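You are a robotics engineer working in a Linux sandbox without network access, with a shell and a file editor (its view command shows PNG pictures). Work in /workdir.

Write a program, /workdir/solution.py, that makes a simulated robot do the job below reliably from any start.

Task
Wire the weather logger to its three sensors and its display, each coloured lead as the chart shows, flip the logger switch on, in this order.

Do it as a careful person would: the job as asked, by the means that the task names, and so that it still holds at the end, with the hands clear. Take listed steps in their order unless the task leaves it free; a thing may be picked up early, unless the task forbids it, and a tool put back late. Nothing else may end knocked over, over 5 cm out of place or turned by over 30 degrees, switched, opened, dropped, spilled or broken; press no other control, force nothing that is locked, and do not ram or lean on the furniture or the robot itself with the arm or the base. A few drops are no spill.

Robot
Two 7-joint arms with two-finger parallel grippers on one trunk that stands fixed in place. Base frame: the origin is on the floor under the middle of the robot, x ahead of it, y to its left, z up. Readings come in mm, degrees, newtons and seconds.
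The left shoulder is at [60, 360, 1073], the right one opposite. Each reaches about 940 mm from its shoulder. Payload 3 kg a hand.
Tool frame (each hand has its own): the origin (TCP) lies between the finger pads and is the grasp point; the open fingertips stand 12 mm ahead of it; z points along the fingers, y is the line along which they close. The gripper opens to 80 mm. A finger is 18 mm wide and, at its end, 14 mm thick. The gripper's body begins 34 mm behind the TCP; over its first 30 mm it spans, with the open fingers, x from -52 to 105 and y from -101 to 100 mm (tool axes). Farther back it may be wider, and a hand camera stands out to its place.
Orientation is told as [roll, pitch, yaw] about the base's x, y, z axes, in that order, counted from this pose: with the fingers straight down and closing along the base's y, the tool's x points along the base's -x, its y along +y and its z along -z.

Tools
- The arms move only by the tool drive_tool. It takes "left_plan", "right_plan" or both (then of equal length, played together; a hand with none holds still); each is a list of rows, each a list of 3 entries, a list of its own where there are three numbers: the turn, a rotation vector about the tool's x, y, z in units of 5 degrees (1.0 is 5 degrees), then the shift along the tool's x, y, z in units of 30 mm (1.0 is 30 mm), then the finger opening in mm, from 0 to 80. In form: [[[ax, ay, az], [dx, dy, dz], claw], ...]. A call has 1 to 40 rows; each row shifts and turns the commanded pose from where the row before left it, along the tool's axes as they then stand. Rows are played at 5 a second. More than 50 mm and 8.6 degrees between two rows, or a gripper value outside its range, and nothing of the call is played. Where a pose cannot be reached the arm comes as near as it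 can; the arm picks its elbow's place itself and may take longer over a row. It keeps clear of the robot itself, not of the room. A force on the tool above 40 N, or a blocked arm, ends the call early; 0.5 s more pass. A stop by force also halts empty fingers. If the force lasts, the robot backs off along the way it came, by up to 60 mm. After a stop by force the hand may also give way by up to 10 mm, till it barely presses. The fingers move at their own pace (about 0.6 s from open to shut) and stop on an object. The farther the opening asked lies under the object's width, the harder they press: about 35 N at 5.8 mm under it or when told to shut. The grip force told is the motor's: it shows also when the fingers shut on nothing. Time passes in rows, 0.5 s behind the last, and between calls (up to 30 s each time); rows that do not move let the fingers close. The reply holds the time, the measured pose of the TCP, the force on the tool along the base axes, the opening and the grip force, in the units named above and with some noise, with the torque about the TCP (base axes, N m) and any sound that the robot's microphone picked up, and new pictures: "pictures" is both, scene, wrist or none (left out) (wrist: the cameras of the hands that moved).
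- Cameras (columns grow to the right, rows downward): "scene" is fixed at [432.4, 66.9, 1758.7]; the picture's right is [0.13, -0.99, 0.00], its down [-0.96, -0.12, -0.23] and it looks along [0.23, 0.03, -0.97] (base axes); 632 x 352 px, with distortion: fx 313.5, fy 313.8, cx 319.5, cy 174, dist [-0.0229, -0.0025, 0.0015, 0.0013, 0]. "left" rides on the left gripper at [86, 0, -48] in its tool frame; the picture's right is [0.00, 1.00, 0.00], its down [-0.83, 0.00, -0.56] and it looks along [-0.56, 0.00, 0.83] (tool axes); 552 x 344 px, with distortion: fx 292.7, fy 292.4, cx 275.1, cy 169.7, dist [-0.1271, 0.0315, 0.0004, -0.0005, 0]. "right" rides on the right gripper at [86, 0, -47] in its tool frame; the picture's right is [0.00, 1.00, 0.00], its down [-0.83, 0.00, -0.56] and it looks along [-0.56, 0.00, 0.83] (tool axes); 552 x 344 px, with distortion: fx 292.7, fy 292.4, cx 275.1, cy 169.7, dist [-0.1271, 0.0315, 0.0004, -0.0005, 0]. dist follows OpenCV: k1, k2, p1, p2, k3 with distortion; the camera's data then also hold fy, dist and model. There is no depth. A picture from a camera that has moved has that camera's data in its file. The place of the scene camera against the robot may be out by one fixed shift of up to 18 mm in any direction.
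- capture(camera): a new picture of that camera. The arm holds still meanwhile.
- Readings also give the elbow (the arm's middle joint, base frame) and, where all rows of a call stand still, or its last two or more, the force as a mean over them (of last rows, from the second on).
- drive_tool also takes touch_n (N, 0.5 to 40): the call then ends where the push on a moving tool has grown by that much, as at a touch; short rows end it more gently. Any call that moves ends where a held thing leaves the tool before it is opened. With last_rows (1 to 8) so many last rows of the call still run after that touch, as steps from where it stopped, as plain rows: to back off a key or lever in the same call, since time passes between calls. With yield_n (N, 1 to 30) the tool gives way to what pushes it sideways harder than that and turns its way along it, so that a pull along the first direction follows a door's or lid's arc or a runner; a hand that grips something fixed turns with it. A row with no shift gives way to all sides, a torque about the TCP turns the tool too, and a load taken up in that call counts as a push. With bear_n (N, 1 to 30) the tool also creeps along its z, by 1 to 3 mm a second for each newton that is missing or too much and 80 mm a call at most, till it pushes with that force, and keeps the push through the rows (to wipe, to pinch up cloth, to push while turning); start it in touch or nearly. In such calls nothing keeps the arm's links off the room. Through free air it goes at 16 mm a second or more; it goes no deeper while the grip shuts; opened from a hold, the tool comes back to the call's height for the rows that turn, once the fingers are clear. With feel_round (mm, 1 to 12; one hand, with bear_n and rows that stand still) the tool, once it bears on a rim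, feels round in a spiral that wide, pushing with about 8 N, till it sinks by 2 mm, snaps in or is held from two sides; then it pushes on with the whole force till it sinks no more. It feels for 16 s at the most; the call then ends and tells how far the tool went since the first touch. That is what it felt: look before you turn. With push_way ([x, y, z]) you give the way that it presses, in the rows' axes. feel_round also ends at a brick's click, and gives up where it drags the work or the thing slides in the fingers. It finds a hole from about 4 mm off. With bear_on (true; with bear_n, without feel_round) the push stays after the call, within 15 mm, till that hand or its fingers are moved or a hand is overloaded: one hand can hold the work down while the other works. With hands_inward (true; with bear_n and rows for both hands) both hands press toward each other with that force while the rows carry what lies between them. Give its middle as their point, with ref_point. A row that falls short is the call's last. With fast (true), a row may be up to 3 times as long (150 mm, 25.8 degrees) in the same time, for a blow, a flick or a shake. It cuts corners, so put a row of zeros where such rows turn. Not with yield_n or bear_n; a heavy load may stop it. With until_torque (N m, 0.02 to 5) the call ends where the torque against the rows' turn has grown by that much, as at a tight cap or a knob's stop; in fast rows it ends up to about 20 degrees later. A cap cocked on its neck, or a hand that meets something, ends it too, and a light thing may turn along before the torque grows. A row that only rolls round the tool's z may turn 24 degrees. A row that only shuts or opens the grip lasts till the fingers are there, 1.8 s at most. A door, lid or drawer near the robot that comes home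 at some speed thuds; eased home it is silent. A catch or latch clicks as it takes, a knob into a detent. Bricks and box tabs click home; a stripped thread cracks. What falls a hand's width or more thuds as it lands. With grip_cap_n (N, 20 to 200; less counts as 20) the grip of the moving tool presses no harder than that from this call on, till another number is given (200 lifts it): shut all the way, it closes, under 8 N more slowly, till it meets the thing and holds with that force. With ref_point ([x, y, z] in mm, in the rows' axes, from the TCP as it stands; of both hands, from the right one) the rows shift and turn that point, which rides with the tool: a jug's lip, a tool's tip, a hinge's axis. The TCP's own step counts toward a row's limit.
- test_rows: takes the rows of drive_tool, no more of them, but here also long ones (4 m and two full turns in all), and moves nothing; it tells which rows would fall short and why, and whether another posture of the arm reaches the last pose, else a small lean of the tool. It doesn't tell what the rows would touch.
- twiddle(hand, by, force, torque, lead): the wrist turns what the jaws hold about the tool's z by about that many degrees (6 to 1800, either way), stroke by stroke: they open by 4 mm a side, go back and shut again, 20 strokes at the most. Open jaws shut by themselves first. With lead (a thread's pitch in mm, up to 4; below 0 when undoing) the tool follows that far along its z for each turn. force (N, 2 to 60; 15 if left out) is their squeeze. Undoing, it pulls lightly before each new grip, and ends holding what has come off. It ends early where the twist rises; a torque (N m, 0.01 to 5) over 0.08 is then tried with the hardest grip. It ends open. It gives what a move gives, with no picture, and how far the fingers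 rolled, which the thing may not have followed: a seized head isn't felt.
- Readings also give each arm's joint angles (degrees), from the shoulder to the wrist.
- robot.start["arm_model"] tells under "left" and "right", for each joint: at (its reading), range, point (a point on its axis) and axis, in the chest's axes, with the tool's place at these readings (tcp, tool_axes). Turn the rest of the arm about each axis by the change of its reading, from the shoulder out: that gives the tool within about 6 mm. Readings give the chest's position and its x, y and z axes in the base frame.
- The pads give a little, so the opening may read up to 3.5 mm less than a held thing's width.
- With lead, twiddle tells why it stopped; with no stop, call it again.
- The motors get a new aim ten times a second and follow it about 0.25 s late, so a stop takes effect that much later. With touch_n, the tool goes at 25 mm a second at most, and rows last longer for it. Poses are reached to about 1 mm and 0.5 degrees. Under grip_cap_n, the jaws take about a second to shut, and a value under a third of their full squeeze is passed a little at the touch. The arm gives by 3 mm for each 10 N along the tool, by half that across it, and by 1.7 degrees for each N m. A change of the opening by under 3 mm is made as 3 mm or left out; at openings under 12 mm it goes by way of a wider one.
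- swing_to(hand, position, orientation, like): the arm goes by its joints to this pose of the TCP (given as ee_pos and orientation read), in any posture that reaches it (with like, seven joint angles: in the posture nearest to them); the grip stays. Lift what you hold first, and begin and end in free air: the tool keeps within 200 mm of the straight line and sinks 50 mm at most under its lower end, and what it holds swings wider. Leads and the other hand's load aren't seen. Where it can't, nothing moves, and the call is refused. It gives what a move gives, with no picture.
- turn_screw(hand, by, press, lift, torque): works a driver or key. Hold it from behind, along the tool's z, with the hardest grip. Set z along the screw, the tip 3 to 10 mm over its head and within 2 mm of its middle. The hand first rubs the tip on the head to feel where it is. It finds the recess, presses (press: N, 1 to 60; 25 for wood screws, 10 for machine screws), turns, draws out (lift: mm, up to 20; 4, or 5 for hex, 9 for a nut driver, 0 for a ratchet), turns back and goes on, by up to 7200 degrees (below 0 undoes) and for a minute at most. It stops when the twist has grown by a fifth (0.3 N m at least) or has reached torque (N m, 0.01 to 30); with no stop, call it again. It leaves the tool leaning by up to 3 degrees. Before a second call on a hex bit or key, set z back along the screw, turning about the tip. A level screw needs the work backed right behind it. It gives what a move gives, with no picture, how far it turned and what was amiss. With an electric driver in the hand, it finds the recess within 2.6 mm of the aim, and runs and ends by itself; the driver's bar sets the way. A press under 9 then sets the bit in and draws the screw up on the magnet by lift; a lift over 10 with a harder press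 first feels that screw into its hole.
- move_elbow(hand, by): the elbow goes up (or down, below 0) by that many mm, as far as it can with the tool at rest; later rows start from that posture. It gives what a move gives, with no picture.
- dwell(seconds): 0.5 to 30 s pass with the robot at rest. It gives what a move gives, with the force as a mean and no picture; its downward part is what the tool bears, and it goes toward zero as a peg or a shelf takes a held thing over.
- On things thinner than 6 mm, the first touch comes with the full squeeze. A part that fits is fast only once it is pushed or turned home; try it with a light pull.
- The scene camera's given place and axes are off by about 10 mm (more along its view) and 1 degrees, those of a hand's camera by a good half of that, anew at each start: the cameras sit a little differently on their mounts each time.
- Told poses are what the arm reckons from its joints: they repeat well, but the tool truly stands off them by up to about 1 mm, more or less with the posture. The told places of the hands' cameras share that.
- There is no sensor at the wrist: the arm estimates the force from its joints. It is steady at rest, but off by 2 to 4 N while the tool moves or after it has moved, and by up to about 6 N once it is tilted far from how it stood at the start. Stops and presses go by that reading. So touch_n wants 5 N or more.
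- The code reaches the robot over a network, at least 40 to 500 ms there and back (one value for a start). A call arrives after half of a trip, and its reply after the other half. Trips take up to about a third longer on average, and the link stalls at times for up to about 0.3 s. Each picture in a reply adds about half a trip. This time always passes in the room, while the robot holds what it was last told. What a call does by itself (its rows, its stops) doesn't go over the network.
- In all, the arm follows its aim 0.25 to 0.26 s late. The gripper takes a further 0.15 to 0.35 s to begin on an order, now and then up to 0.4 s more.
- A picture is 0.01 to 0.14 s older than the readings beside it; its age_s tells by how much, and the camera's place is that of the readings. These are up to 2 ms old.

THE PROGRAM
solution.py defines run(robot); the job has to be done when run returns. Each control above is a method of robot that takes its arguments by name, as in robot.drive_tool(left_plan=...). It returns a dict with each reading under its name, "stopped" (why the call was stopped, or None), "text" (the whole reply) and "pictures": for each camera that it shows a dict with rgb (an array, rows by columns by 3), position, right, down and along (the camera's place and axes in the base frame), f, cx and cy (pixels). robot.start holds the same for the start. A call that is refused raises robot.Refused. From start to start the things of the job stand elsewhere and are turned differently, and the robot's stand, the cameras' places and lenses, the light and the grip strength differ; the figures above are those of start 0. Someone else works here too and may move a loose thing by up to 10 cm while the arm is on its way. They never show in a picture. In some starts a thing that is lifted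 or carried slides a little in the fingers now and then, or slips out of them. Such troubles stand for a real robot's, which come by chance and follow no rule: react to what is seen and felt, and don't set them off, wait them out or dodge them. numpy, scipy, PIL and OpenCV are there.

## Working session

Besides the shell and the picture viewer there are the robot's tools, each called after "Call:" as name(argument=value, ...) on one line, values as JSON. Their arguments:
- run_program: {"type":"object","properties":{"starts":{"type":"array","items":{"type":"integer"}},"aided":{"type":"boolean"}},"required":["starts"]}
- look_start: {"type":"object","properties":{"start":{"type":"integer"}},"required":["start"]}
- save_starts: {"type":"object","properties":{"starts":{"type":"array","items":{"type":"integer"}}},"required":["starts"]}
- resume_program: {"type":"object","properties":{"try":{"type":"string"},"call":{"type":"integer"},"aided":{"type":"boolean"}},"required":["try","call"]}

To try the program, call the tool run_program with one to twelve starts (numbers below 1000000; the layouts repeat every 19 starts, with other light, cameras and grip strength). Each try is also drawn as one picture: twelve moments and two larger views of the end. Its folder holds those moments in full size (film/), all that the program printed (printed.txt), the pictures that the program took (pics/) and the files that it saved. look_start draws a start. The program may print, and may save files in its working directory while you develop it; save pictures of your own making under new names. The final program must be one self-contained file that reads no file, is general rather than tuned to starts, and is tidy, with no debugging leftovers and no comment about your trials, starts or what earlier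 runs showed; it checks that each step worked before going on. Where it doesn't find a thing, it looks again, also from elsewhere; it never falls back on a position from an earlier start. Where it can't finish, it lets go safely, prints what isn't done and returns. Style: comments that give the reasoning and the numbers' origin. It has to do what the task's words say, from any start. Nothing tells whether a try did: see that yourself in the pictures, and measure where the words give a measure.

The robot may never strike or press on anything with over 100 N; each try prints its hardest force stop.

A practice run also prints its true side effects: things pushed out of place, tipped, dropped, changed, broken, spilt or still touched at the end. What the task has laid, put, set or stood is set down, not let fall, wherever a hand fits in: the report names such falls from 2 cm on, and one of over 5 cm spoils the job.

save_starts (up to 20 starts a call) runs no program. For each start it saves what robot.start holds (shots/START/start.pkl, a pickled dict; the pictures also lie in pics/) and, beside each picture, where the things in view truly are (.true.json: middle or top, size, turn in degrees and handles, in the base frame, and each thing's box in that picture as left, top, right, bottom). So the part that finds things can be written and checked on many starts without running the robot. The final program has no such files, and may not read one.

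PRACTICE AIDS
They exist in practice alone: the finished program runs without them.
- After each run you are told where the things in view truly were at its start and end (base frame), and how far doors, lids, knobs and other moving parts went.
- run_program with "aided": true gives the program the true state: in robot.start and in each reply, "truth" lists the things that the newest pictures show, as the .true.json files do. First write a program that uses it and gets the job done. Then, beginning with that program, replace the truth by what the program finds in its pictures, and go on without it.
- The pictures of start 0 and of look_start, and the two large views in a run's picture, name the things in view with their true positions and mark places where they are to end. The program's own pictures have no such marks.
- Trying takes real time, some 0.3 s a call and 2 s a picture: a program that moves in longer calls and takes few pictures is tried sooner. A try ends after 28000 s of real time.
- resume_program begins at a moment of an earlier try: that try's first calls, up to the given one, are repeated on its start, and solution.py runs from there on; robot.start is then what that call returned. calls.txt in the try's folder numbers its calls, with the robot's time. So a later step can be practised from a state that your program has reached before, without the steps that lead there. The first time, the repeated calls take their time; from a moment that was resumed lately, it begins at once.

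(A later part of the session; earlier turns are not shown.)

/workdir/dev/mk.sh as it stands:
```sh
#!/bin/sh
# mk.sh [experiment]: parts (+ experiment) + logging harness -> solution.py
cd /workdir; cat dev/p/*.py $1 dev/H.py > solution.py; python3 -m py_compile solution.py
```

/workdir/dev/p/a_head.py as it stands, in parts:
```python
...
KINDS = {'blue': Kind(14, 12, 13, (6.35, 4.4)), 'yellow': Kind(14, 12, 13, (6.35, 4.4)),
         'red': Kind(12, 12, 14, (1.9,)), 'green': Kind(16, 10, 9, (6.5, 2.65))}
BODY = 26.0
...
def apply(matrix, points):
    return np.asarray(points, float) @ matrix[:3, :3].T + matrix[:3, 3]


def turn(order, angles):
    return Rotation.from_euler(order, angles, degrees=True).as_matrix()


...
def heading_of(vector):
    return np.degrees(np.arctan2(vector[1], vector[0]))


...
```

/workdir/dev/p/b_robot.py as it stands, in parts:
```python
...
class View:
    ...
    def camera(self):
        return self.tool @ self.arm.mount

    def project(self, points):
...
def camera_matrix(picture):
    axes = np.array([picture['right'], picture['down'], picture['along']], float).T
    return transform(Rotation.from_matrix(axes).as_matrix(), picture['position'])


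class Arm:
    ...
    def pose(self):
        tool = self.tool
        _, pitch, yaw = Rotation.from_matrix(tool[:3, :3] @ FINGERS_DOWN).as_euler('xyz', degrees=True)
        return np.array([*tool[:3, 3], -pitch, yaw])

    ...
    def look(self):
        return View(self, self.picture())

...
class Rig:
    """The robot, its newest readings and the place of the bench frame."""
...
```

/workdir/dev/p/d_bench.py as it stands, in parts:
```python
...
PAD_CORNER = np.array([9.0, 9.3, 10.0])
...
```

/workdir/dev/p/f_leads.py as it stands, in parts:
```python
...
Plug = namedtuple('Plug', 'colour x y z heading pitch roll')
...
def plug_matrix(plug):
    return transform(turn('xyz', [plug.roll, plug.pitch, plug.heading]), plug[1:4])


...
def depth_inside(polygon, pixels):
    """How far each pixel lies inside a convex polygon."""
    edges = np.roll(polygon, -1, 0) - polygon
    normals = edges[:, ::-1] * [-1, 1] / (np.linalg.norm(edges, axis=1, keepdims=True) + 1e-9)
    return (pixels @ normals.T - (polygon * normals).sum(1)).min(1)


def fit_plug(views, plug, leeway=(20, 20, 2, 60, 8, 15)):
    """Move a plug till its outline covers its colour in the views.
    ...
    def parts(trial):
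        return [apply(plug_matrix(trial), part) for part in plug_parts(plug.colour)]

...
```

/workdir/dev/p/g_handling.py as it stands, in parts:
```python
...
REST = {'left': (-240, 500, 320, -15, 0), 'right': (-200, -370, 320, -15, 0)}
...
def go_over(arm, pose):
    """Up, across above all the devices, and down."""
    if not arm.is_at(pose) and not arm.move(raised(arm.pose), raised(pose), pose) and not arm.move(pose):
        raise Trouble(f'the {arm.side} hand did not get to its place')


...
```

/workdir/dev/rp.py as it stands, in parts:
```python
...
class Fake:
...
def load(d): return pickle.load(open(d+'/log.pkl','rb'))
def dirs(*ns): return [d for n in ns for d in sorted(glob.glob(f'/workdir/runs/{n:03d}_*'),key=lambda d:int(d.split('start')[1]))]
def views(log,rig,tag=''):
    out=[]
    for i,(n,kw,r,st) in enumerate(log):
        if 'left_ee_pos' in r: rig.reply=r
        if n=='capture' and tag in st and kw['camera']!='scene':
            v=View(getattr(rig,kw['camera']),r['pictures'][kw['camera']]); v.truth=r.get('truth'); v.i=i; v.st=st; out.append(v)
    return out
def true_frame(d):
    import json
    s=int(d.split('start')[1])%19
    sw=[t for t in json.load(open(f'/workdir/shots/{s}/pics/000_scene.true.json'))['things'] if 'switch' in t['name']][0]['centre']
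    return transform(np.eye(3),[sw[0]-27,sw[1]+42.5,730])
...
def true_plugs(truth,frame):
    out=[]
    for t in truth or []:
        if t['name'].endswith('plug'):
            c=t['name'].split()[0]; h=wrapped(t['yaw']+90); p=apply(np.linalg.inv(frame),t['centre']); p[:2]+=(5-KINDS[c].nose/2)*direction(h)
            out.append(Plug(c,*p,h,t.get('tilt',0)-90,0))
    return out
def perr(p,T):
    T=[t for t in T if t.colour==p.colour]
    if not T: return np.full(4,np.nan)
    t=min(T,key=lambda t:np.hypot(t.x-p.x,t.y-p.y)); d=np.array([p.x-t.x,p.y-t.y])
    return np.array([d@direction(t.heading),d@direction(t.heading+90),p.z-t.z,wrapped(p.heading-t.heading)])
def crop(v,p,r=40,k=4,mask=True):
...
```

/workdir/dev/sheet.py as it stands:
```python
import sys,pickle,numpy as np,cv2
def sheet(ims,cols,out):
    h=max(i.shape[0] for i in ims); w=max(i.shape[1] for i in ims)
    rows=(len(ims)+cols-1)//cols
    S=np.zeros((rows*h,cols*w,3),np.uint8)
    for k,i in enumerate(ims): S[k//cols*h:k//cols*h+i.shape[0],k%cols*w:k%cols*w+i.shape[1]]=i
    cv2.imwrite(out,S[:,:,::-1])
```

```bash
cd /workdir; cat >> dev/rp.py <<'E'
def restore(d):
    log=load(d); ev,frame,arms=pickle.load(open(d+'/ev.pkl','rb')); rig=Rig(Fake(log)); rig.frame=frame
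    for a,(m,t) in zip(rig.arms,arms): a.mount=m; a.tint=t
    return log,ev,rig
def D(n,s): return f'/workdir/runs/{int(n):03d}_start{s}'
def ps(p): return f"{p[0][0]}({p[1]:.0f},{p[2]:.0f},{p[4]:.0f})"
E
cat > dev/ev.py <<'E'
"""ev.py run start [from to]: events"""
from rp import *
log,ev,rig=restore(D(*sys.argv[1:3])); lo,hi=(map(int,sys.argv[3:5]) if len(sys.argv)>3 else (0,1e9))
for n,i,a,r,j in ev:
    if not lo<=i<=hi: continue
    if n=='survey' and not isinstance(r,str): print(i,'survey',' '.join(ps(p) for p in sorted(r[1],key=lambda p:(p[0],p[2]))))
    elif n=='choose_grasp': print('   grasp',r)
    elif n=='measure' and not isinstance(r,str):
        T=true_plugs(log[j-1][2].get('truth'),rig.frame); print('   measure',ps(r),'z,p,r',r[3],r[5],r[6],'err',perr(Plug(*r),T))
    elif n in('shift_plug','rake_plug','plug_in'): print(i,n,ps(a[2]),r)
    elif n=='push_home': print(i,n,a[1],r,j-i,'calls',[l[2]['heard'] for l in log[i:j] if l[2].get('heard')])
    elif n not in('pick','fetch','find_logger'): print(i,n,r)
E
cat > dev/calls.py <<'E'
"""calls.py run start from to"""
from rp import *
log,ev,rig=restore(D(*sys.argv[1:3])); lo,hi=map(int,sys.argv[3:5])
np.set_printoptions(precision=1)
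for i,(n,kw,r,st) in enumerate(log):
    if 'left_ee_pos' in r: rig.reply=r
    if not lo<=i<=hi: continue
    st='/'.join([s for s in st.split('/') if s not in('drive','move','picture')][-2:])
    if n=='drive_tool':
        for a in rig.arms:
            if a.side+'_plan' in kw: print(i,st,a.side[0],a.pose,'F',a.force,'o',a.opening,r['stopped'] or '',r.get('heard') or '',*([np.int32(r[a.side+'_joint angles'])] if len(sys.argv)>5 else []))
    elif n=='test_rows': print(i,st,r['text'][:150])
    else: print(i,st,n)
E
python3 dev/ev.py 9 3 0 210; python3 dev/calls.py 9 3 70 175 j | grep -v "go_over\|look"
```

```text
42 survey b(-280,-202,-105) b(-176,188,74) g(-53,-184,-89) g(-52,220,89) r(-161,-224,-94) r(-134,178,86) y(-93,-154,-87) y(-96,247,89)
46 shift_plug b(-176,188,74) True
   grasp ['left', [0, 5, 0, 1.5, 12]]
   measure b(-177,188,75) z,p,r 4.62 -0.61 0.93 err [-0.14  1.07 -2.11 -0.19]
64 survey b(-279,378,-87) b(-285,780,89) g(-52,-184,-88) g(-52,219,88) r(-161,-224,-94) r(-134,178,86) y(-93,-154,-87) y(-95,243,89)
68 shift_plug r(-134,178,86) EXC the hand was stopped while carrying the red plug
   grasp ['left', [180, 30, 0, 1.5, 12]]
   measure r(-132,175,86) z,p,r 4.85 1.13 -0.01 err [-3.74 -2.55 -1.88  0.24]
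90 survey b(-279,378,-88) b(-286,780,90) g(-53,-184,-88) g(-52,219,89) r(-204,282,-86) r(-222,682,89) y(-93,-154,-88) y(-96,247,90)
94 shift_plug y(-96,247,90) False
   grasp None
94 rake_plug y(-96,247,90) True
   measure y(-93,248,90) z,p,r 2.47 2.58 -23.33 err [ 0.04 -2.46 -4.26  0.11]
101 survey b(-279,378,-87) b(-285,780,90) g(-53,-184,-89) g(-52,219,88) r(-204,282,-86) r(-222,682,89) y(-93,-154,-89) y(-143,241,108)
105 shift_plug y(-143,241,108) EXC the hand was stopped while carrying the yellow plug
   grasp ['left', [180, 5, 0, 1.5, 12]]
   measure y(-140,237,110) z,p,r 7.37 -11.13 -4.31 err [-6.   -1.36  0.64  1.71]
123 survey b(-279,378,-87) b(-285,780,90) g(-53,-184,-90) g(-52,219,88) r(-204,282,-86) r(-222,683,89) y(-142,368,-87) y(-155,769,90)
127 shift_plug g(-52,219,88) False
   grasp None
127 rake_plug g(-52,219,88) False
129 survey b(-279,378,-87) b(-285,780,89) g(-53,-184,-90) g(-52,220,88) r(-204,282,-86) r(-222,682,89) y(-142,369,-89) y(-155,769,90)
131 plug_in y(-142,369,-89) False
   grasp None
133 shift_plug y(-142,369,-89) True
   grasp ['left', [0, 5, 0, 1.5, 12]]
   measure y(-140,366,-88) z,p,r 3.89 -3.36 1.6 err [ 1.53  2.43 -2.84 -1.17]
151 survey b(-279,378,-87) b(-285,780,89) g(-53,-184,-86) g(-52,220,89) r(-204,283,-87) r(-222,682,89) y(-283,157,-71) y(-218,538,74)
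155 plug_in y(-283,157,-71) False
   grasp None
157 shift_plug y(-283,157,-71) True
   grasp ['left', [0, 5, 0, 1.5, 12]]
   measure y(-279,153,-71) z,p,r 4.19 -4.8 1.16 err [ 0.94  1.49 -2.54 -0.67]
174 survey b(-279,379,-86) b(-285,780,90) g(-53,-184,-88) g(-52,219,89) r(-203,282,-86) r(-221,682,89) y(-281,157,-72) y(-218,538,74)
178 plug_in y(-281,157,-72) False
   grasp None
180 shift_plug y(-281,157,-72) True
   grasp ['left', [0, 5, 0, 1.5, 12]]
   measure y(-278,152,-72) z,p,r 4.17 -4.17 1.1 err [ 1.68  1.78 -2.56 -0.81]
194 survey b(-279,378,-88) b(-285,780,90) g(-53,-184,-88) g(-53,220,90) r(-203,282,-87) r(-222,682,89) y(-282,156,-72) y(-218,538,74)
198 plug_in y(-282,156,-72) False
   grasp None
200 shift_plug y(-282,156,-72) True
   grasp ['left', [0, 5, 0, 1.5, 12]]
   measure y(-278,152,-71) z,p,r 4.58 -2.85 1.89 err [ 0.88  1.4  -2.15 -0.11]
70 choose_grasp/reaches left hand would fall short: row 2 (row 2: the arm would meet the other arm; short by 29.0 mm and 8.0 degrees; another posture of the arm reaches the l
71 choose_grasp/reaches right hand would fall short: row 1, 2, 3, 4, 5, 6, 7 (row 1: the arm would meet the other arm; short by 100.0 mm and 42.0 degrees; no clear posture re
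72 choose_grasp/reaches left hand would fall short: row 2, 3, 4, 5, 7 (row 2: the arm would meet the other arm; short by 39.0 mm and 11.0 degrees; another posture of the arm 
73 choose_grasp/reaches right hand would fall short: row 1, 2, 3, 4, 5, 6, 7 (row 1: the arm would meet the other arm; short by 105.0 mm and 44.0 degrees; no clear posture re
74 choose_grasp/reaches every row is in reach
78 pick/measure l [-132.2  173.6   41.9   30.1  -93.8] F [-1.1  0.7 -0.4] o 22.0   [-102  -56  115  132   98   74 -146]
80 shift_plug/pick l [-132.3  174.6   16.3   29.6  -93.3] F [-0.9 -0.3  0.9] o 22.0   [-104  -59  118  131  101   73 -147]
81 pick/grip l [-132.3  174.6   16.4   29.6  -93.3] F [-0.7 -0.3  0.8] o 11.2   [-104  -59  118  131  101   73 -147]
82 shift_plug/carry l [-135.4  177.9   38.4   30.2  -94.1] F [-0.5 -0.6 -1.2] o 11.2   [-102  -56  115  133   99   74 -148]
83 shift_plug/carry l [-219.   380.3   38.    30.1  -90.1] F [-1.4 -0.8 -1.1] o 11.2   [-119  -60  109  144   92   84 -170]
84 shift_plug/carry l [-221.8  679.8   39.    29.9  -89.6] F [-1.  -0.8 -0.3] o 11.2   [-163  -98   95  109   97  118 -184]
85 attempt/back_off l [-222.   679.8   38.7   30.   -90. ] F [-1.7 -0.5  0. ] o 11.2   [-163  -98   95  109   97  118 -184]
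86 attempt/back_off l [-222.2  678.7   17.5   30.   -90. ] F [-0.5  0.1  0.8] o 11.2   [-163  -99   97  109   99  116 -184]
87 let_go/grip l [-222.2  678.7   17.6   30.   -90. ] F [-0.5 -0.   0.9] o 20.0   [-163  -99   97  109   99  116 -184]
88 back_off/let_go l [-221.9  679.4   47.6   30.   -90. ] F [ 0.2 -0.4 -2.3] o 20.0   [-163  -97   94  110   96  117 -184]
89 attempt/back_off l [-221.5  679.2  224.7   29.8  -89.8] F [-0.   0.8 -0.7] o 20.0   [-163  -78   84  108   74  121 -183]
94 rake_plug/reaches every row is in reach
98 lay_aside/rake_plug l [-74.6 247.3  19.4  21.9   0.1] F [-0.9  2.5  2.2] o 0.0   [-89 -82 113 131 118  51 -50]
99 lay_aside/rake_plug l [-127.7  247.9   19.6   22.1   -0.2] F [-0.3  1.7  2.6] o 0.0   [-82 -78 115 140 122  50 -54]
100 lay_aside/rake_plug l [-118.4  246.6   28.8   22.     0.3] F [-0.7  1.5  0.7] o 0.0   [-83 -78 114 139 120  50 -52]
105 choose_grasp/reaches left hand would fall short: row 4, 5 (row 4: the arm would meet the other arm; short by 158.0 mm and 0.0 degrees; another posture of the arm reaches t
106 choose_grasp/reaches right hand would fall short: row 1, 2, 3, 4, 5, 6, 7, 8 (row 1: the arm would meet the other arm; short by 8.0 mm and 3.0 degrees; no clear posture re
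107 choose_grasp/reaches every row is in reach
111 pick/measure l [-139.1  235.2   39.     5.1  -70.9] F [-2.7 -0.4  1.5] o 26.0   [ -97  -54  117  136   85   49 -115]
113 shift_plug/pick l [-140.2  237.    14.3    5.1  -70.4] F [-0.8 -0.   0.1] o 26.0   [-100  -56  120  134   89   48 -117]
114 pick/grip l [-140.3  237.    14.3    5.1  -70.4] F [-0.7 -0.1  0.1] o 13.2   [-100  -56  120  135   89   48 -117]
115 shift_plug/carry l [-143.3  240.5   36.1    4.8  -71.3] F [-0.   1.2 -2.1] o 13.2   [ -97  -54  117  137   86   48 -117]
116 shift_plug/carry l [-154.3  380.9   35.6    5.2  -89.8] F [-0.7 -0.3 -0.9] o 13.2   [-113  -55  115  138   84   53 -152]
117 shift_plug/carry l [-152.5  764.3   37.7    4.9  -90.4] F [-0.1  0.9 -1. ] o 13.2   [-163  -98   95  101  100   91 -176]
118 attempt/back_off l [-152.4  764.2   37.4    4.7  -90.3] F [-0.1  0.5 -0.3] o 13.2   [-163  -98   95  101   99   91 -175]
119 attempt/back_off l [-152.8  763.1   18.1    4.9  -90.3] F [0.2 0.9 1.5] o 13.2   [-163  -99   97  100  101   89 -176]
120 let_go/grip l [-152.8  763.    18.     4.4  -90.3] F [-1.   1.   0.3] o 22.0   [-163  -99   97  101  101   89 -176]
121 back_off/let_go l [-151.8  763.8   47.7    4.7  -90.3] F [-2.1  1.2 -0.7] o 22.0   [-163  -97   95  101   98   91 -176]
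122 attempt/back_off l [-152.6  765.2  224.1    4.6  -90.3] F [ 0.5  0.5 -1. ] o 22.0   [-163  -79   85  101   79   96 -175]
127 rake_plug/reaches left hand would fall short: row 2 (row 2: the arm would meet the other arm; short by 135.0 mm and 18.0 degrees; another posture of the arm reaches the
128 rake_plug/reaches right hand would fall short: row 1, 2, 3, 4 (row 1: the arm would meet the other arm; short by 138.0 mm and 21.0 degrees; another posture of the arm r
131 choose_grasp/reaches left hand would fall short: row 8, 9, 10 (row 8: the arm would meet the other arm; short by 87.0 mm and 37.0 degrees; another posture of the arm reach
132 choose_grasp/reaches left hand would fall short: row 8, 9, 10 (row 8: the arm would meet the other arm; short by 87.0 mm and 37.0 degrees; another posture of the arm reach
133 choose_grasp/reaches every row is in reach
137 pick/measure l [-139.5  366.1   39.2    5.   -88.5] F [-1.3 -0.8  0.6] o 26.4   [-104  -76  106  136   95   72 -148]
139 shift_plug/pick l [-140.1  365.    14.6    5.   -88. ] F [-0.4  0.2  0.9] o 26.4   [-105  -77  110  135   97   70 -148]
140 pick/settle l [-140.7  365.3   13.9    5.   -88. ] F [1.3 0.2 0.2] o 26.4   [-105  -77  110  135   98   70 -149]
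141 pick/settle l [-140.6  365.6   13.8    5.   -88. ] F [0.9 0.3 0.2] o 26.4   [-105  -77  110  135   98   70 -149]
142 pick/settle l [-140.6  365.6   13.8    5.   -88.5] F [0.3 0.3 0.2] o 26.4   [-105  -77  110  135   98   70 -149]
143 pick/settle l [-139.7  365.6   14.7    5.   -88. ] F [-0.7  0.5  0.2] o 26.4   [-105  -77  110  135   97   70 -148]
144 pick/grip l [-139.7  365.5   14.7    5.   -88. ] F [-0.7  0.5  0.2] o 13.2   [-105  -77  110  135   97   70 -148]
145 shift_plug/carry l [-143.1  369.8   36.8    5.   -88.9] F [-0.8 -0.4 -2.8] o 13.2   [-104  -75  107  136   95   72 -149]
146 shift_plug/carry l [-280.2  309.9   35.2    5.   -90.3] F [ 0.9  1.8 -0.4] o 13.2   [ -78  -67  109  160  103   66 -149]
147 shift_plug/carry l [-279.3  154.4   36.     5.2  -60.1] F [-0.5  2.   0. ] o 13.2   [-60 -60 111 154 101  55 -94]
148 fetch/shift_plug l [-280.2  155.6   14.8    4.9  -59.7] F [-1.6  1.5  1.5] o 13.2   [-62 -62 115 152 105  54 -95]
149 let_go/grip l [-280.2  155.6   14.8    4.9  -59.7] F [-0.9  1.3 -0.6] o 22.0   [-62 -62 115 152 105  54 -95]
150 shift_plug/let_go l [-279.6  155.8   44.4    4.9  -59.7] F [-0.5  1.7 -1.4] o 22.0   [-58 -60 110 154 100  54 -92]
155 choose_grasp/reaches left hand would fall short: row 7, 8 (row 7: the arm would meet the other arm; short by 37.0 mm and 0.0 degrees; another posture of the arm reaches th
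156 choose_grasp/reaches left hand would fall short: row 7, 8 (row 7: the arm would meet the other arm; short by 37.0 mm and 0.0 degrees; another posture of the arm reaches th
157 choose_grasp/reaches every row is in reach
161 pick/measure l [-279.4  154.6   38.9    4.9  -70.4] F [-1.1  1.5 -0.2] o 26.4   [ -62  -54  112  154   98   50 -104]
163 shift_plug/pick l [-279.2  152.8   14.1    5.   -70.7] F [0.9 0.2 0.2] o 26.4   [ -66  -57  117  151  102   50 -107]
164 pick/settle l [-279.2  152.9   14.1    5.   -70.7] F [0.9 0.3 0.2] o 26.4   [ -66  -57  117  151  102   50 -107]
165 pick/settle l [-279.4  153.6   14.5    4.9  -70.7] F [ 0.5  0.3 -0.3] o 26.4   [ -66  -57  117  151  102   50 -107]
166 pick/settle l [-279.3  153.6   14.4    4.9  -70.7] F [ 0.6  0.2 -0.3] o 26.4   [ -66  -57  117  151  102   50 -107]
167 pick/grip l [-279.3  153.6   14.4    4.9  -70.7] F [ 0.6  0.2 -0.2] o 13.2   [ -66  -57  117  151  102   50 -107]
168 shift_plug/carry l [-282.6  157.8   36.3    5.1  -71. ] F [-0.5  0.6 -0.6] o 13.2   [ -63  -54  112  154   99   50 -106]
169 shift_plug/carry l [-279.7  155.4   36.1    5.   -89.9] F [-1.8 -0.1 -1.4] o 13.2   [ -63  -55  112  153   97   52 -124]
170 shift_plug/carry l [-280.2  155.7   35.8    4.9  -60.3] F [-1.6  0.9  0.9] o 13.2   [-63 -54 113 154  99  48 -95]
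171 fetch/shift_plug l [-279.5  154.3   14.7    5.2  -60. ] F [-1.5  1.3  0.6] o 13.2   [-66 -56 117 152 103  48 -97]
172 let_go/grip l [-279.5  154.3   14.7    5.2  -60. ] F [-1.5  1.3  0.7] o 22.0   [-66 -56 117 152 103  48 -97]
173 shift_plug/let_go l [-280.3  154.8   44.3    5.2  -60. ] F [ 0.1  1.  -0.6] o 22.0   [-61 -53 111 154  98  48 -94]
```

```bash
cd /workdir; python3 dev/calls.py 9 3 0 70 j | grep " l " | sed 's/F \[[^]]*\]//' ; cat > dev/meas.py <<'E'
from rp import *
ims=[]
for s in sys.argv[2:]:
    log,ev,rig=restore(D(sys.argv[1],s)); V=views(log,rig)
    for n,i,a,r,j in [e for e in ev if e[0]=='measure' and not isinstance(e[3],str)][:5]:
        for v in V:
            if i<=v.i<j: ims.append(crop(v,Plug(*r),50,3))
sheet(ims[:15],5,'dev/a.png')
E
python3 dev/meas.py 9 3 13
```

```text
1 look_both/move_both l [-200.8  137.1  340.6    9.9    0.3]  o 80.0   [ 10 -25  16 146   3  49  23]
4 look_both/move_both l [-164.1  152.1  318.8   54.9  -15.1]  o 80.0   [-15 -20  37 168  -7 -26  19]
7 look_both/move_both l [-144.   144.2  147.8   32.     0.3]  o 80.0   [-94 -20 122 156   3 -14  31]
10 look_both/move_both l [-94.8 273.4 112.4  32.1   0.1]  o 80.0   [-137  -24  140  151  -24  -25   35]
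13 look_both/move_both l [-95.5  12.8 113.   32.1   0.1]  o 80.0   [-101  -34  137  134   -1   -4   47]
16 look_both/move_both l [-324.2  181.7   95.2  -21.8    0.1]  o 80.0   [-111   -2  137  159   17   39   10]
19 look_both/move_both l [-344.6  211.6   94.8  -22.3    0.1]  o 80.0   [-113    2  134  164    9   38   12]
22 travel/go_over l [-239.3  500.   319.9  -15.    -0. ]  o 80.0   [-137   35  121  136  -31   82    2]
33 travel/go_over l [-54.6  25.8  59.3  32.1  -0. ]  o 50.0   [-114  -43  144  126  -14   -8   58]
34 sight_sockets l [-55.   25.2  60.6  32.1  -0. ]  o 50.0   [-114  -43  144  126  -14   -8   58]
36 sight_sockets l [-54.8  76.   59.4  32.    0.3]  o 50.0   [-119  -41  144  131  -16  -14   55]
38 sight_sockets l [-55.1 149.3  60.2  32.1  -0. ]  o 50.0   [-124  -40  141  136  -23  -20   54]
40 sight_sockets l [-55.1 232.4  60.5  31.7  -0. ]  o 50.0   [-135  -40  140  139  -31  -27   51]
42 survey/go_over l [-239.5  500.9  319.2  -14.9   -0.2]  o 50.0   [-142   31  124  137  -28   80    0]
48 travel/go_over l [-176.4  188.4   94.     5.    74.2]  o 26.0   [-118  -15  141  148   13   20   85]
50 pick/measure l [-176.7  188.5   38.8    5.    74.6]  o 26.0   [-125  -25  152  145   29   14   75]
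52 shift_plug/pick l [-177.3  188.5   14.4    5.    75.2]  o 26.0   [-126  -30  154  143   38   12   68]
53 pick/settle l [-177.3  188.5   14.5    5.    74.6]  o 26.0   [-126  -30  155  143   38   12   68]
54 pick/settle l [-176.4  187.7   14.3    5.    74.7]  o 26.0   [-124  -31  153  142   41   13   66]
55 pick/settle l [-177.5  188.1   14.3    5.    75.2]  o 26.0   [-124  -31  153  142   41   13   66]
56 pick/settle l [-177.5  188.2   14.3    5.    74.6]  o 26.0   [-124  -31  153  142   41   13   66]
57 pick/grip l [-176.6  187.8   14.6    5.    74.6]  o 13.2   [-124  -31  153  142   41   13   66]
58 shift_plug/carry l [-177.   188.7   35.8    5.    74.6]  o 13.2   [-120  -28  148  144   38   15   68]
59 shift_plug/carry l [-284.2  380.2   36.8    5.1   89.6]  o 13.2   [-124  -25  138  160   78   12   26]
60 shift_plug/carry l [-286.3  779.3   36.6    4.9   90.1]  o 13.2   [-163  -77  109  121   90   61  -13]
61 lay_aside/shift_plug l [-285.9  780.    14.8    4.9   90.2]  o 13.2   [-163  -81  110  120   94   63  -13]
62 let_go/grip l [-285.9  780.    14.7    4.9   90.2]  o 22.0   [-163  -81  110  120   94   63  -13]
63 shift_plug/let_go l [-284.7  779.8   44.4    5.1   90.1]  o 22.0   [-162  -79  107  121   91   64  -12]
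64 survey/go_over l [-239.7  499.7  319.8  -14.9    0.3]  o 22.0   [-108  -66   67  134   44   93  -67]
```

View /workdir/dev/a.png

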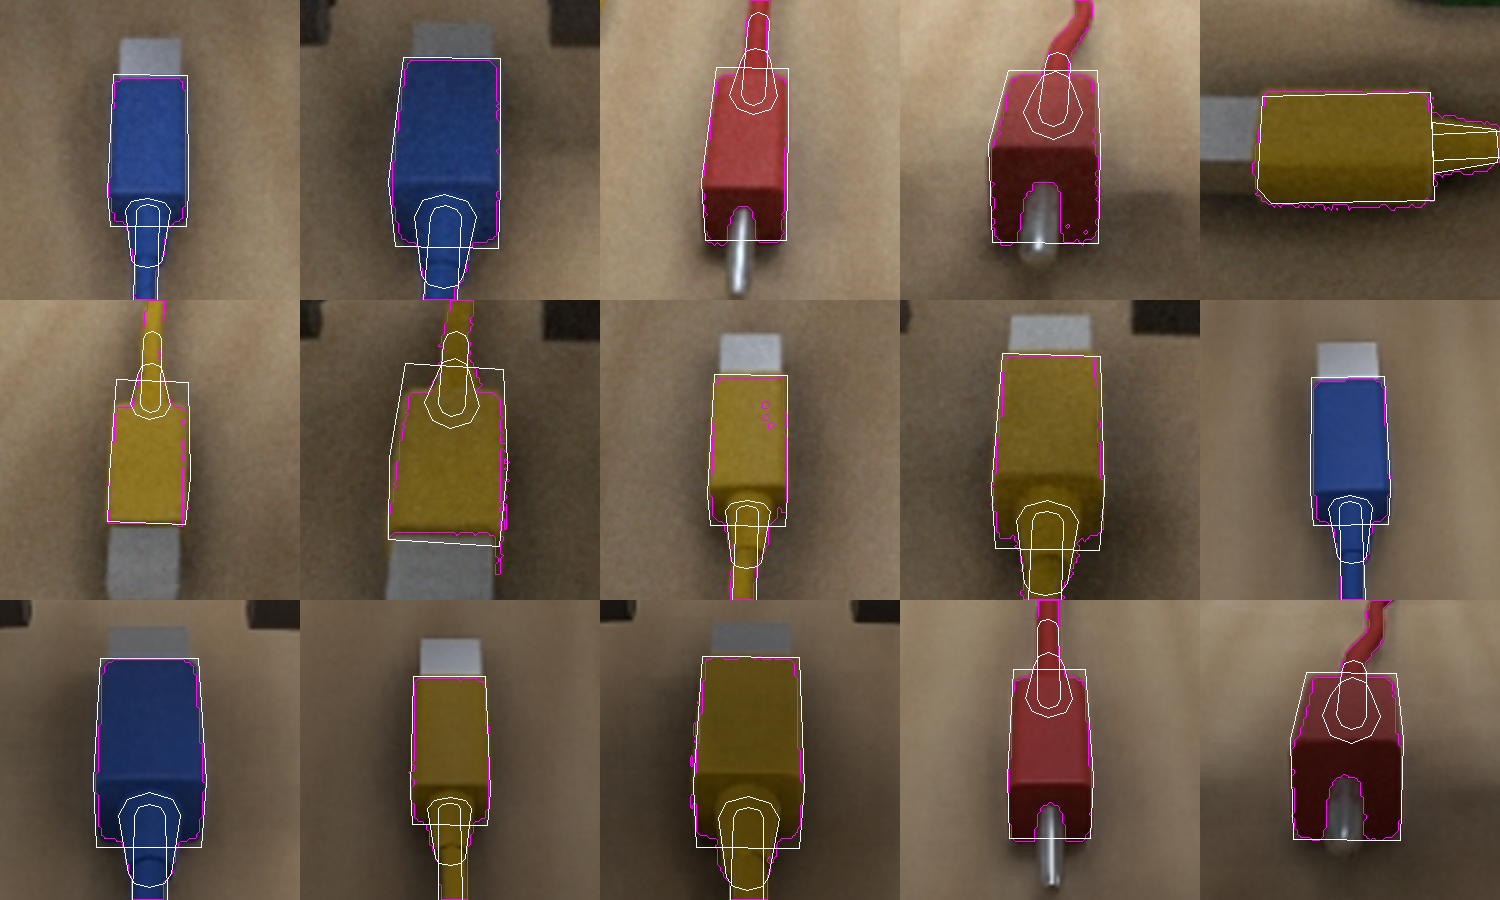

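```bash
cd /workdir; cat > dev/cal.py <<'E'
from rp import *
ims=[]
for d in dirs(int(sys.argv[1])):
    log,ev,rig=restore(d)
    print(d[-8:],'frame err',(rig.frame-true_frame(d))[:3,3],round(heading_of(rig.frame[:2,0]),2))
    for a in rig.arms:
        m=np.linalg.inv(a.told_mount)@a.mount; print('   ',a.side,a.mount[:3,3],m[:3,3],Rotation.from_matrix(m[:3,:3]).as_rotvec(degrees=True))
    E=[perr(Plug(*r),true_plugs(log[j-1][2].get('truth'),rig.frame)) for n,i,a,r,j in ev if n=='measure' and not isinstance(r,str)]
    print('   median err',np.median(E,0))
    for v in views(log,rig,'calibrate')[6:8]+views(log,rig,'sight')[3:5]:
        for side in (-1,1):
            c=(PAD_CORNER+[0,v.opening/2,0])*[1,side,1]; p=v.project(apply(v.tool,c)); k=3;r=30
            im=cv2.warpAffine(np.clip(v.rgb*1.3,0,255).astype(np.uint8),np.float32([[k,0,(r-p[0])*k],[0,k,(r-p[1])*k]]),(2*r*k,2*r*k),flags=cv2.INTER_CUBIC)
            for q in (c,c-[0,side*PAD_CORNER[1],0]): cv2.circle(im,tuple(np.int32((v.project(apply(v.tool,q))-p+r)*k).tolist()),2,(255,0,0),-1)
            ims.append(im[::-1,::-1])
sheet(ims,8,'dev/a.png')
E
python3 dev/cal.py 9
```

```text
9_start3 frame err [ 0.37 -0.21 -0.73] -0.06
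    left [ 87.5   -7.19 -54.59] [-5.68  1.99 -6.86] [-0.31 -0.62 -0.31]
    right [ 89.89  -3.25 -51.76] [-2.64 -1.31 -6.05] [-0.48 -0.35  0.24]
   median err [ 1.13  1.61 -2.58 -0.61]
9_start5 frame err [-0.31 -0.54  0.77] -0.03
    left [ 86.     3.72 -48.59] [3.42 1.82 0.18] [-0.47 -0.15 -0.13]
    right [ 81.73   6.57 -36.77] [ 6.9  -1.64 11.63] [-0.04  0.58 -0.42]
   median err [ 0.06 -1.88 -0.96 -0.59]
_start13 frame err [-0.41 -0.6  -0.24] 0.08
    left [ 91.49  -0.31 -53.14] [-0.   -0.62 -6.88] [ 0.28  0.4  -0.35]
    right [ 79.62   1.92 -50.27] [2.23 8.57 1.76] [-0.14 -0.39 -0.23]
   median err [ 0.62 -1.49 -1.67 -0.26]
```

View /workdir/dev/a.png

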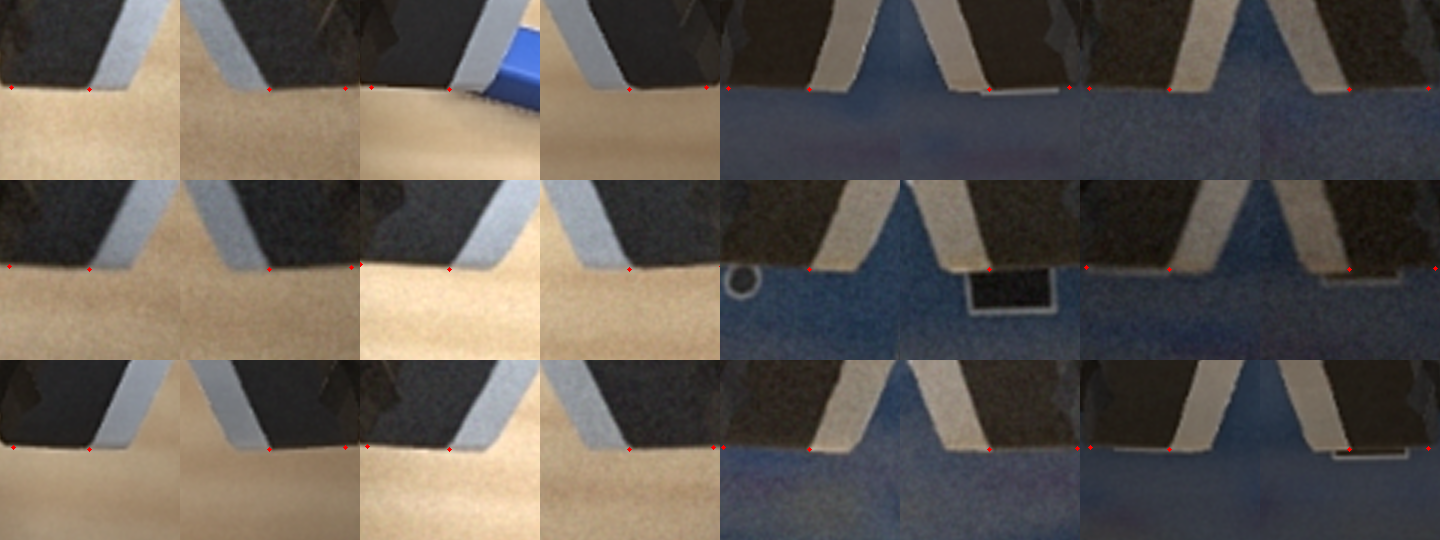

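```bash
cd /workdir; cat > dev/held.py <<'E'
from rp import *
for d in dirs(int(sys.argv[1])):
    log,ev,rig=restore(d); print(d[-8:])
    for n,i,a,r,j in [e for e in ev if e[0]=='pick' and not isinstance(e[3],str)][:7]:
        arm=getattr(rig,a[0]); E=[]
        for l in log[j-1:]:
            if 'carry' not in l[3] and 'pick' not in l[3]: break
            rig.reply=l[2]; p=arm.pose
            T=[t for t in true_plugs(l[2].get('truth'),rig.frame) if t.colour==r[0] and np.hypot(t.x-p[0],t.y-p[1])<30]
            if T: E.append([*((np.array(T[0][1:4])-p[:3])@turn('z',p[4])),T[0].pitch])
        m=[e for e in ev if e[0]=='measure' and e[1]==i][0]
        print('  ',a[0],ps(r),a[3][:3],'held',np.mean(E,0),'seen err',perr(Plug(*m[3]),true_plugs(log[m[4]-1][2]['truth'],rig.frame)))
E
python3 dev/held.py 9
```

```text
9_start3
   left b(-177,188,75) [0, 5, 0] held [ 0.75 -0.16 -8.    0.  ] seen err [-0.14  1.07 -2.11 -0.19]
   left r(-132,175,86) [180, 30, 0] held [-4.42  0.13 -9.5  -0.25] seen err [-3.74 -2.55 -1.88  0.24]
   left y(-140,237,110) [180, 5, 0] held [-6.54  0.38 -7.72  0.  ] seen err [-6.   -1.36  0.64  1.71]
   left y(-140,366,-88) [0, 5, 0] held [-1.38  0.13 -8.22  0.  ] seen err [ 1.53  2.43 -2.84 -1.17]
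   left y(-279,153,-71) [0, 5, 0] held [-0.19  0.05 -7.7   0.  ] seen err [ 0.94  1.49 -2.54 -0.67]
   left y(-278,152,-72) [0, 5, 0] held [-1.14  0.26 -7.63  0.  ] seen err [ 1.68  1.78 -2.56 -0.81]
   left y(-278,152,-71) [0, 5, 0] held [-0.8   0.19 -7.53  0.  ] seen err [ 0.88  1.4  -2.15 -0.11]
9_start5
   left b(-202,216,93) [180, 5, 0] held [-7.13  0.94 -9.25  0.75] seen err [-6.43  3.16 -0.07 -0.95]
   left r(-140,185,90) [180, 5, 0] held [-3.83  0.42 -9.35  0.  ] seen err [-3.44  2.74 -2.23 -0.03]
   left y(-144,190,108) [180, 5, 0] held [-4.63  0.22 -9.1   0.  ] seen err [-5.65  2.11  1.53 -0.12]
   left y(-148,380,-89) [0, 5, 0] held [-1.23  0.32 -9.28  0.  ] seen err [ 1.04 -2.56 -0.37 -0.17]
   left y(-283,155,-69) [0, 5, 0] held [-0.87 -0.01 -9.25  0.  ] seen err [-0.01 -1.43 -0.77 -0.46]
   left y(-282,156,-77) [0, 5, 0] held [-1.29 -0.11 -8.97 -0.25] seen err [ 0.13 -2.41 -0.98 -0.58]
   left y(-282,155,-68) [0, 5, 0] held [-0.14 -0.04 -8.83  0.  ] seen err [ 0.3  -1.87 -0.85 -0.7 ]
_start13
   left b(-216,257,89) [0, 5, 0] held [-1.34 -0.38 -8.32  0.25] seen err [ 1.51  1.34 -1.32 -0.01]
   left y(-137,267,94) [0, 5, 0] held [-0.74 -0.02 -8.22  0.5 ] seen err [ 1.65  1.2  -2.    0.72]
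   left r(-162,174,89) [180, 30, 0] held [-3.87  0.21 -9.65  0.  ] seen err [-4.08  1.67 -0.56 -0.26]
   left g(-140,201,110) [180, 5, 0] held [-3.27  0.23 -9.    1.5 ] seen err [-3.56  1.34  0.91  0.25]
   left y(-150,374,-89) [0, 5, 0] held [-1.07  0.16 -8.45  0.  ] seen err [ 0.62 -1.59 -1.45 -1.03]
   left y(-282,153,-72) [0, 5, 0] held [-0.15  0.22 -7.78  0.  ] seen err [-0.12 -1.11 -1.11 -0.26]
   left y(-282,153,-71) [0, 5, 0] held [-0.71 -0.07 -7.9   0.  ] seen err [ 0.17 -1.71 -1.01 -0.48]
```

```bash
cd /workdir; cat > dev/v13.py <<'E'
from rp import *
for s in (3,13):
    log,ev,rig=restore(D(9,s)); V=views(log,rig,'measure')
    for v in V[:11]:
        rig.reply=log[v.i-1][2]; m=np.linalg.inv(v.arm.tool)@v.tool
        e=[e for e in ev if e[0]=='measure' and e[1]<=v.i<e[4]][0]; p=Plug(*e[3])
        T=true_plugs(v.truth,rig.frame)
        q,o=fit_plug([v],p._replace(z=KINDS[p.colour].height/2+730-rig.frame[2,3],pitch=0,roll=0),(20,20,.01,60,.01,.01))
        print(s,ps(p),v.arm.pose[2:].round(),m[:3,3],Rotation.from_matrix(m[:3,:3]).as_rotvec(degrees=True),perr(q,T))
print({k:v for k,v in log[v.i][2]['pictures']['left'].items() if k!='rgb'})
E
python3 dev/v13.py
```

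```text
3 b(-177,188,75) [94.  5. 74.] [1.58 0.72 0.21] [-0.02 -0.02  0.1 ] [-1.81  0.91 -0.   -0.3 ]
3 b(-177,188,75) [39.  5. 75.] [ 1.76  0.43 -0.2 ] [-0.01 -0.02  0.03] [-2.39  0.81 -0.   -0.34]
3 r(-132,175,86) [ 96.  30. -94.] [-0.66  2.16  0.64] [-0.02  0.03  0.06] [-1.37 -2.47 -0.    0.24]
3 r(-132,175,86) [ 42.  30. -94.] [-0.86  2.3   0.88] [-0.01  0.03  0.04] [ 0.34 -2.25 -0.    0.14]
3 y(-93,248,90) [99. 22.  0.] [-0.09 -0.03  0.53] [-0.11 -0.04  0.01] [-0.02  0.52 -0.    1.39]
3 y(-140,237,110) [ 95.   5. -71.] [-1.11  1.72  0.65] [0.04 0.01 0.07] [-5.52 -1.45 -0.    1.04]
3 y(-140,237,110) [ 39.   5. -71.] [-1.12  1.29  0.2 ] [-0.04  0.05  0.01] [-8.12 -1.04 -0.    1.43]
3 y(-140,366,-88) [ 94.   5. -89.] [-0.94  2.07  0.41] [-0.03  0.09  0.07] [-0.68  2.21 -0.   -1.51]
3 y(-140,366,-88) [ 39.   5. -89.] [-0.85  2.05  0.47] [0.02 0.07 0.06] [-1.27  2.22 -0.   -1.21]
3 y(-279,153,-71) [ 95.   5. -71.] [-0.74  1.57  0.67] [-0.03  0.05  0.03] [-1.14  1.31 -0.   -0.45]
3 y(-279,153,-71) [ 39.   5. -70.] [-0.94  1.51  0.21] [ 0.03 -0.01  0.01] [-1.37  1.21 -0.   -0.59]
13 b(-216,257,89) [94.  5. 88.] [-1.15  1.64  0.35] [ 0.1  0.  -0. ] [ 0.21  1.34 -0.    0.17]
13 b(-216,257,89) [39.  5. 89.] [-1.06  1.57  0.07] [ 0.09 -0.02 -0.01] [ 0.19  1.41 -0.    0.  ]
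13 y(-137,267,94) [93.  5. 94.] [-1.22  1.63  0.22] [ 0.12  0.01 -0.07] [-0.1   1.1  -0.    1.04]
13 y(-137,267,94) [40.  5. 94.] [-0.67  1.78 -0.07] [ 0.1   0.   -0.05] [-0.26  1.29 -0.    0.73]
13 r(-162,174,89) [ 95.  30. -92.] [-1.88 -1.36  0.2 ] [-0.03  0.12  0.03] [-2.99  1.65 -0.   -0.07]
13 r(-162,174,89) [ 42.  30. -91.] [-1.8  -1.46  0.58] [ 0.03  0.05 -0.01] [-2.96  1.79 -0.   -0.62]
13 g(-54,212,90) [99. 33.  0.] [-0.32 -0.45 -0.84] [-0.   -0.03  0.01] [ 0.21 -0.42 -0.   -0.77]
13 g(-140,201,110) [ 93.   5. -72.] [-0.85 -1.43  0.33] [ 0.04  0.06 -0.09] [-4.15  1.58 -0.    0.64]
13 g(-140,201,110) [ 39.   5. -70.] [-1.36 -1.03  0.3 ] [-0.05  0.01  0.05] [-6.33  1.24 -0.    0.82]
13 y(-150,374,-89) [ 95.   5. -89.] [-1.49 -1.17  0.39] [-0.04  0.12 -0.01] [-0.83 -1.7  -0.   -1.48]
13 y(-150,374,-89) [ 39.   5. -89.] [-1.91 -1.12  0.17] [-0.    0.05 -0.04] [-0.64 -1.63 -0.   -0.96]
{'position': array([495.8, 494.7, 809.4]), 'right': array([1.  , 0.02, 0.01]), 'down': array([ 0.01, -0.78,  0.63]), 'along': array([ 0.02, -0.63, -0.78]), 'f': 292.7, 'cx': 275.1, 'cy': 169.7, 'fy': 292.4, 'dist': array([-0.13,  0.03,  0.  , -0.  ,  0.  ]), 'model': 'radial', 'age_s': 0.115}
```

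```bash
cd /workdir
cat > dev/ed.py <<'E'
import glob
def sub(part,*pairs):
    p=glob.glob(f'/workdir/dev/p/{part}_*.py')[0]; s=open(p).read()
    for a,b in zip(pairs[::2],pairs[1::2]):
        assert s.count(a)==1,(s.count(a),a)
        s=s.replace(a,b)
    open(p,'w').write(s)
E
cd dev; python3 - <<'E'
from ed import sub
sub('b',"self.tool_in_base = camera_matrix(picture) @ np.linalg.inv(arm.told_mount)","self.tool_in_base = arm.rig.frame @ arm.tool",
'''    def grip(self''','''    def straighten(self):
        """Bring the elbow back up. It swings aside for poses near the shoulder and stays there."""
        reply = self.rig.reply
        if abs(reply[self.side + '_joint angles'][2]) > 40:
            with suppress(self.rig.robot.Refused):
                self.rig.reply = self.rig.robot.swing_to(
                    hand=self.side, position=list(reply[self.side + '_ee_pos']),
                    orientation=list(reply[self.side + '_orientation']), like=ELBOW_UP)

    def grip(self''',
"GUARD_N =","ELBOW_UP = [0, -15, 0, 130, 0, 75, 0]   # joint angles of an arm that reaches straight ahead\nGUARD_N =")
sub('a',"import contextmanager","import contextmanager, suppress")
sub('d',"((-170, 330, 55), (-220, 350, 55), (-130, 360, 52), (-190, 400, 45))","((-150, 430, 35), (-190, 450, 35), (-120, 460, 30), (-160, 390, 45))",
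"y + nudge, z, 32)","y + nudge, z, 22)")
sub('f','''def outline(view''','''def nose_corners(colour):
    _, _, nose, hole = KINDS[colour]
    return list(product((BODY / 2, BODY / 2 + nose), (-hole[0], hole[0]), (-hole[-1], hole[-1])))


def outline(view''',
'''        polygons = [outline(view, part) for part in parts(Plug(plug.colour, *values[:6]))]
        inside = np.max([depth_inside(polygon, pixels) for polygon in polygons], 0)
''','''        trial = Plug(plug.colour, *values[:6])
        inside = np.max([depth_inside(outline(view, part), pixels) for part in parts(trial)], 0)
        if apply(np.linalg.inv(plug_matrix(plug)), view.camera[:3, 3])[0] > BODY / 2:   # the nose hides some
            nose = outline(view, apply(plug_matrix(trial), nose_corners(plug.colour)))
            inside = np.minimum(inside, -depth_inside(nose, pixels))
''')
sub('g','''def travel(arm''','''def rest(arm):
    go_over(arm, REST[arm.side])
    arm.straighten()


def travel(arm''',"            go_over(other, REST[other.side])\n","            rest(other)\n",
'''    for x, left_y, right_y in ((-240, 500, 0), (-190, 330, -120), (-290, 620, 110)):
        for arm, y in zip(rig.arms, (left_y, right_y)):
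            go_over(arm, (x, y, *REST[arm.side][2:]))
        for view, colour in product([arm.look() for arm in rig.arms], KINDS):
''','''    for x, left_y, right_y in ((-240, 500, 0), (-190, 330, -120), (-290, 620, 110)):
        views = []
        for arm, y in zip(rig.arms, (left_y, right_y)):
            travel(arm, (x, y, *REST[arm.side][2:]), arm.claw)
            views.append(arm.look())
            rest(arm)
        for view, colour in product(views, KINDS):
''')
E
cd ..; dev/mk.sh
```

```text
(no output)
```

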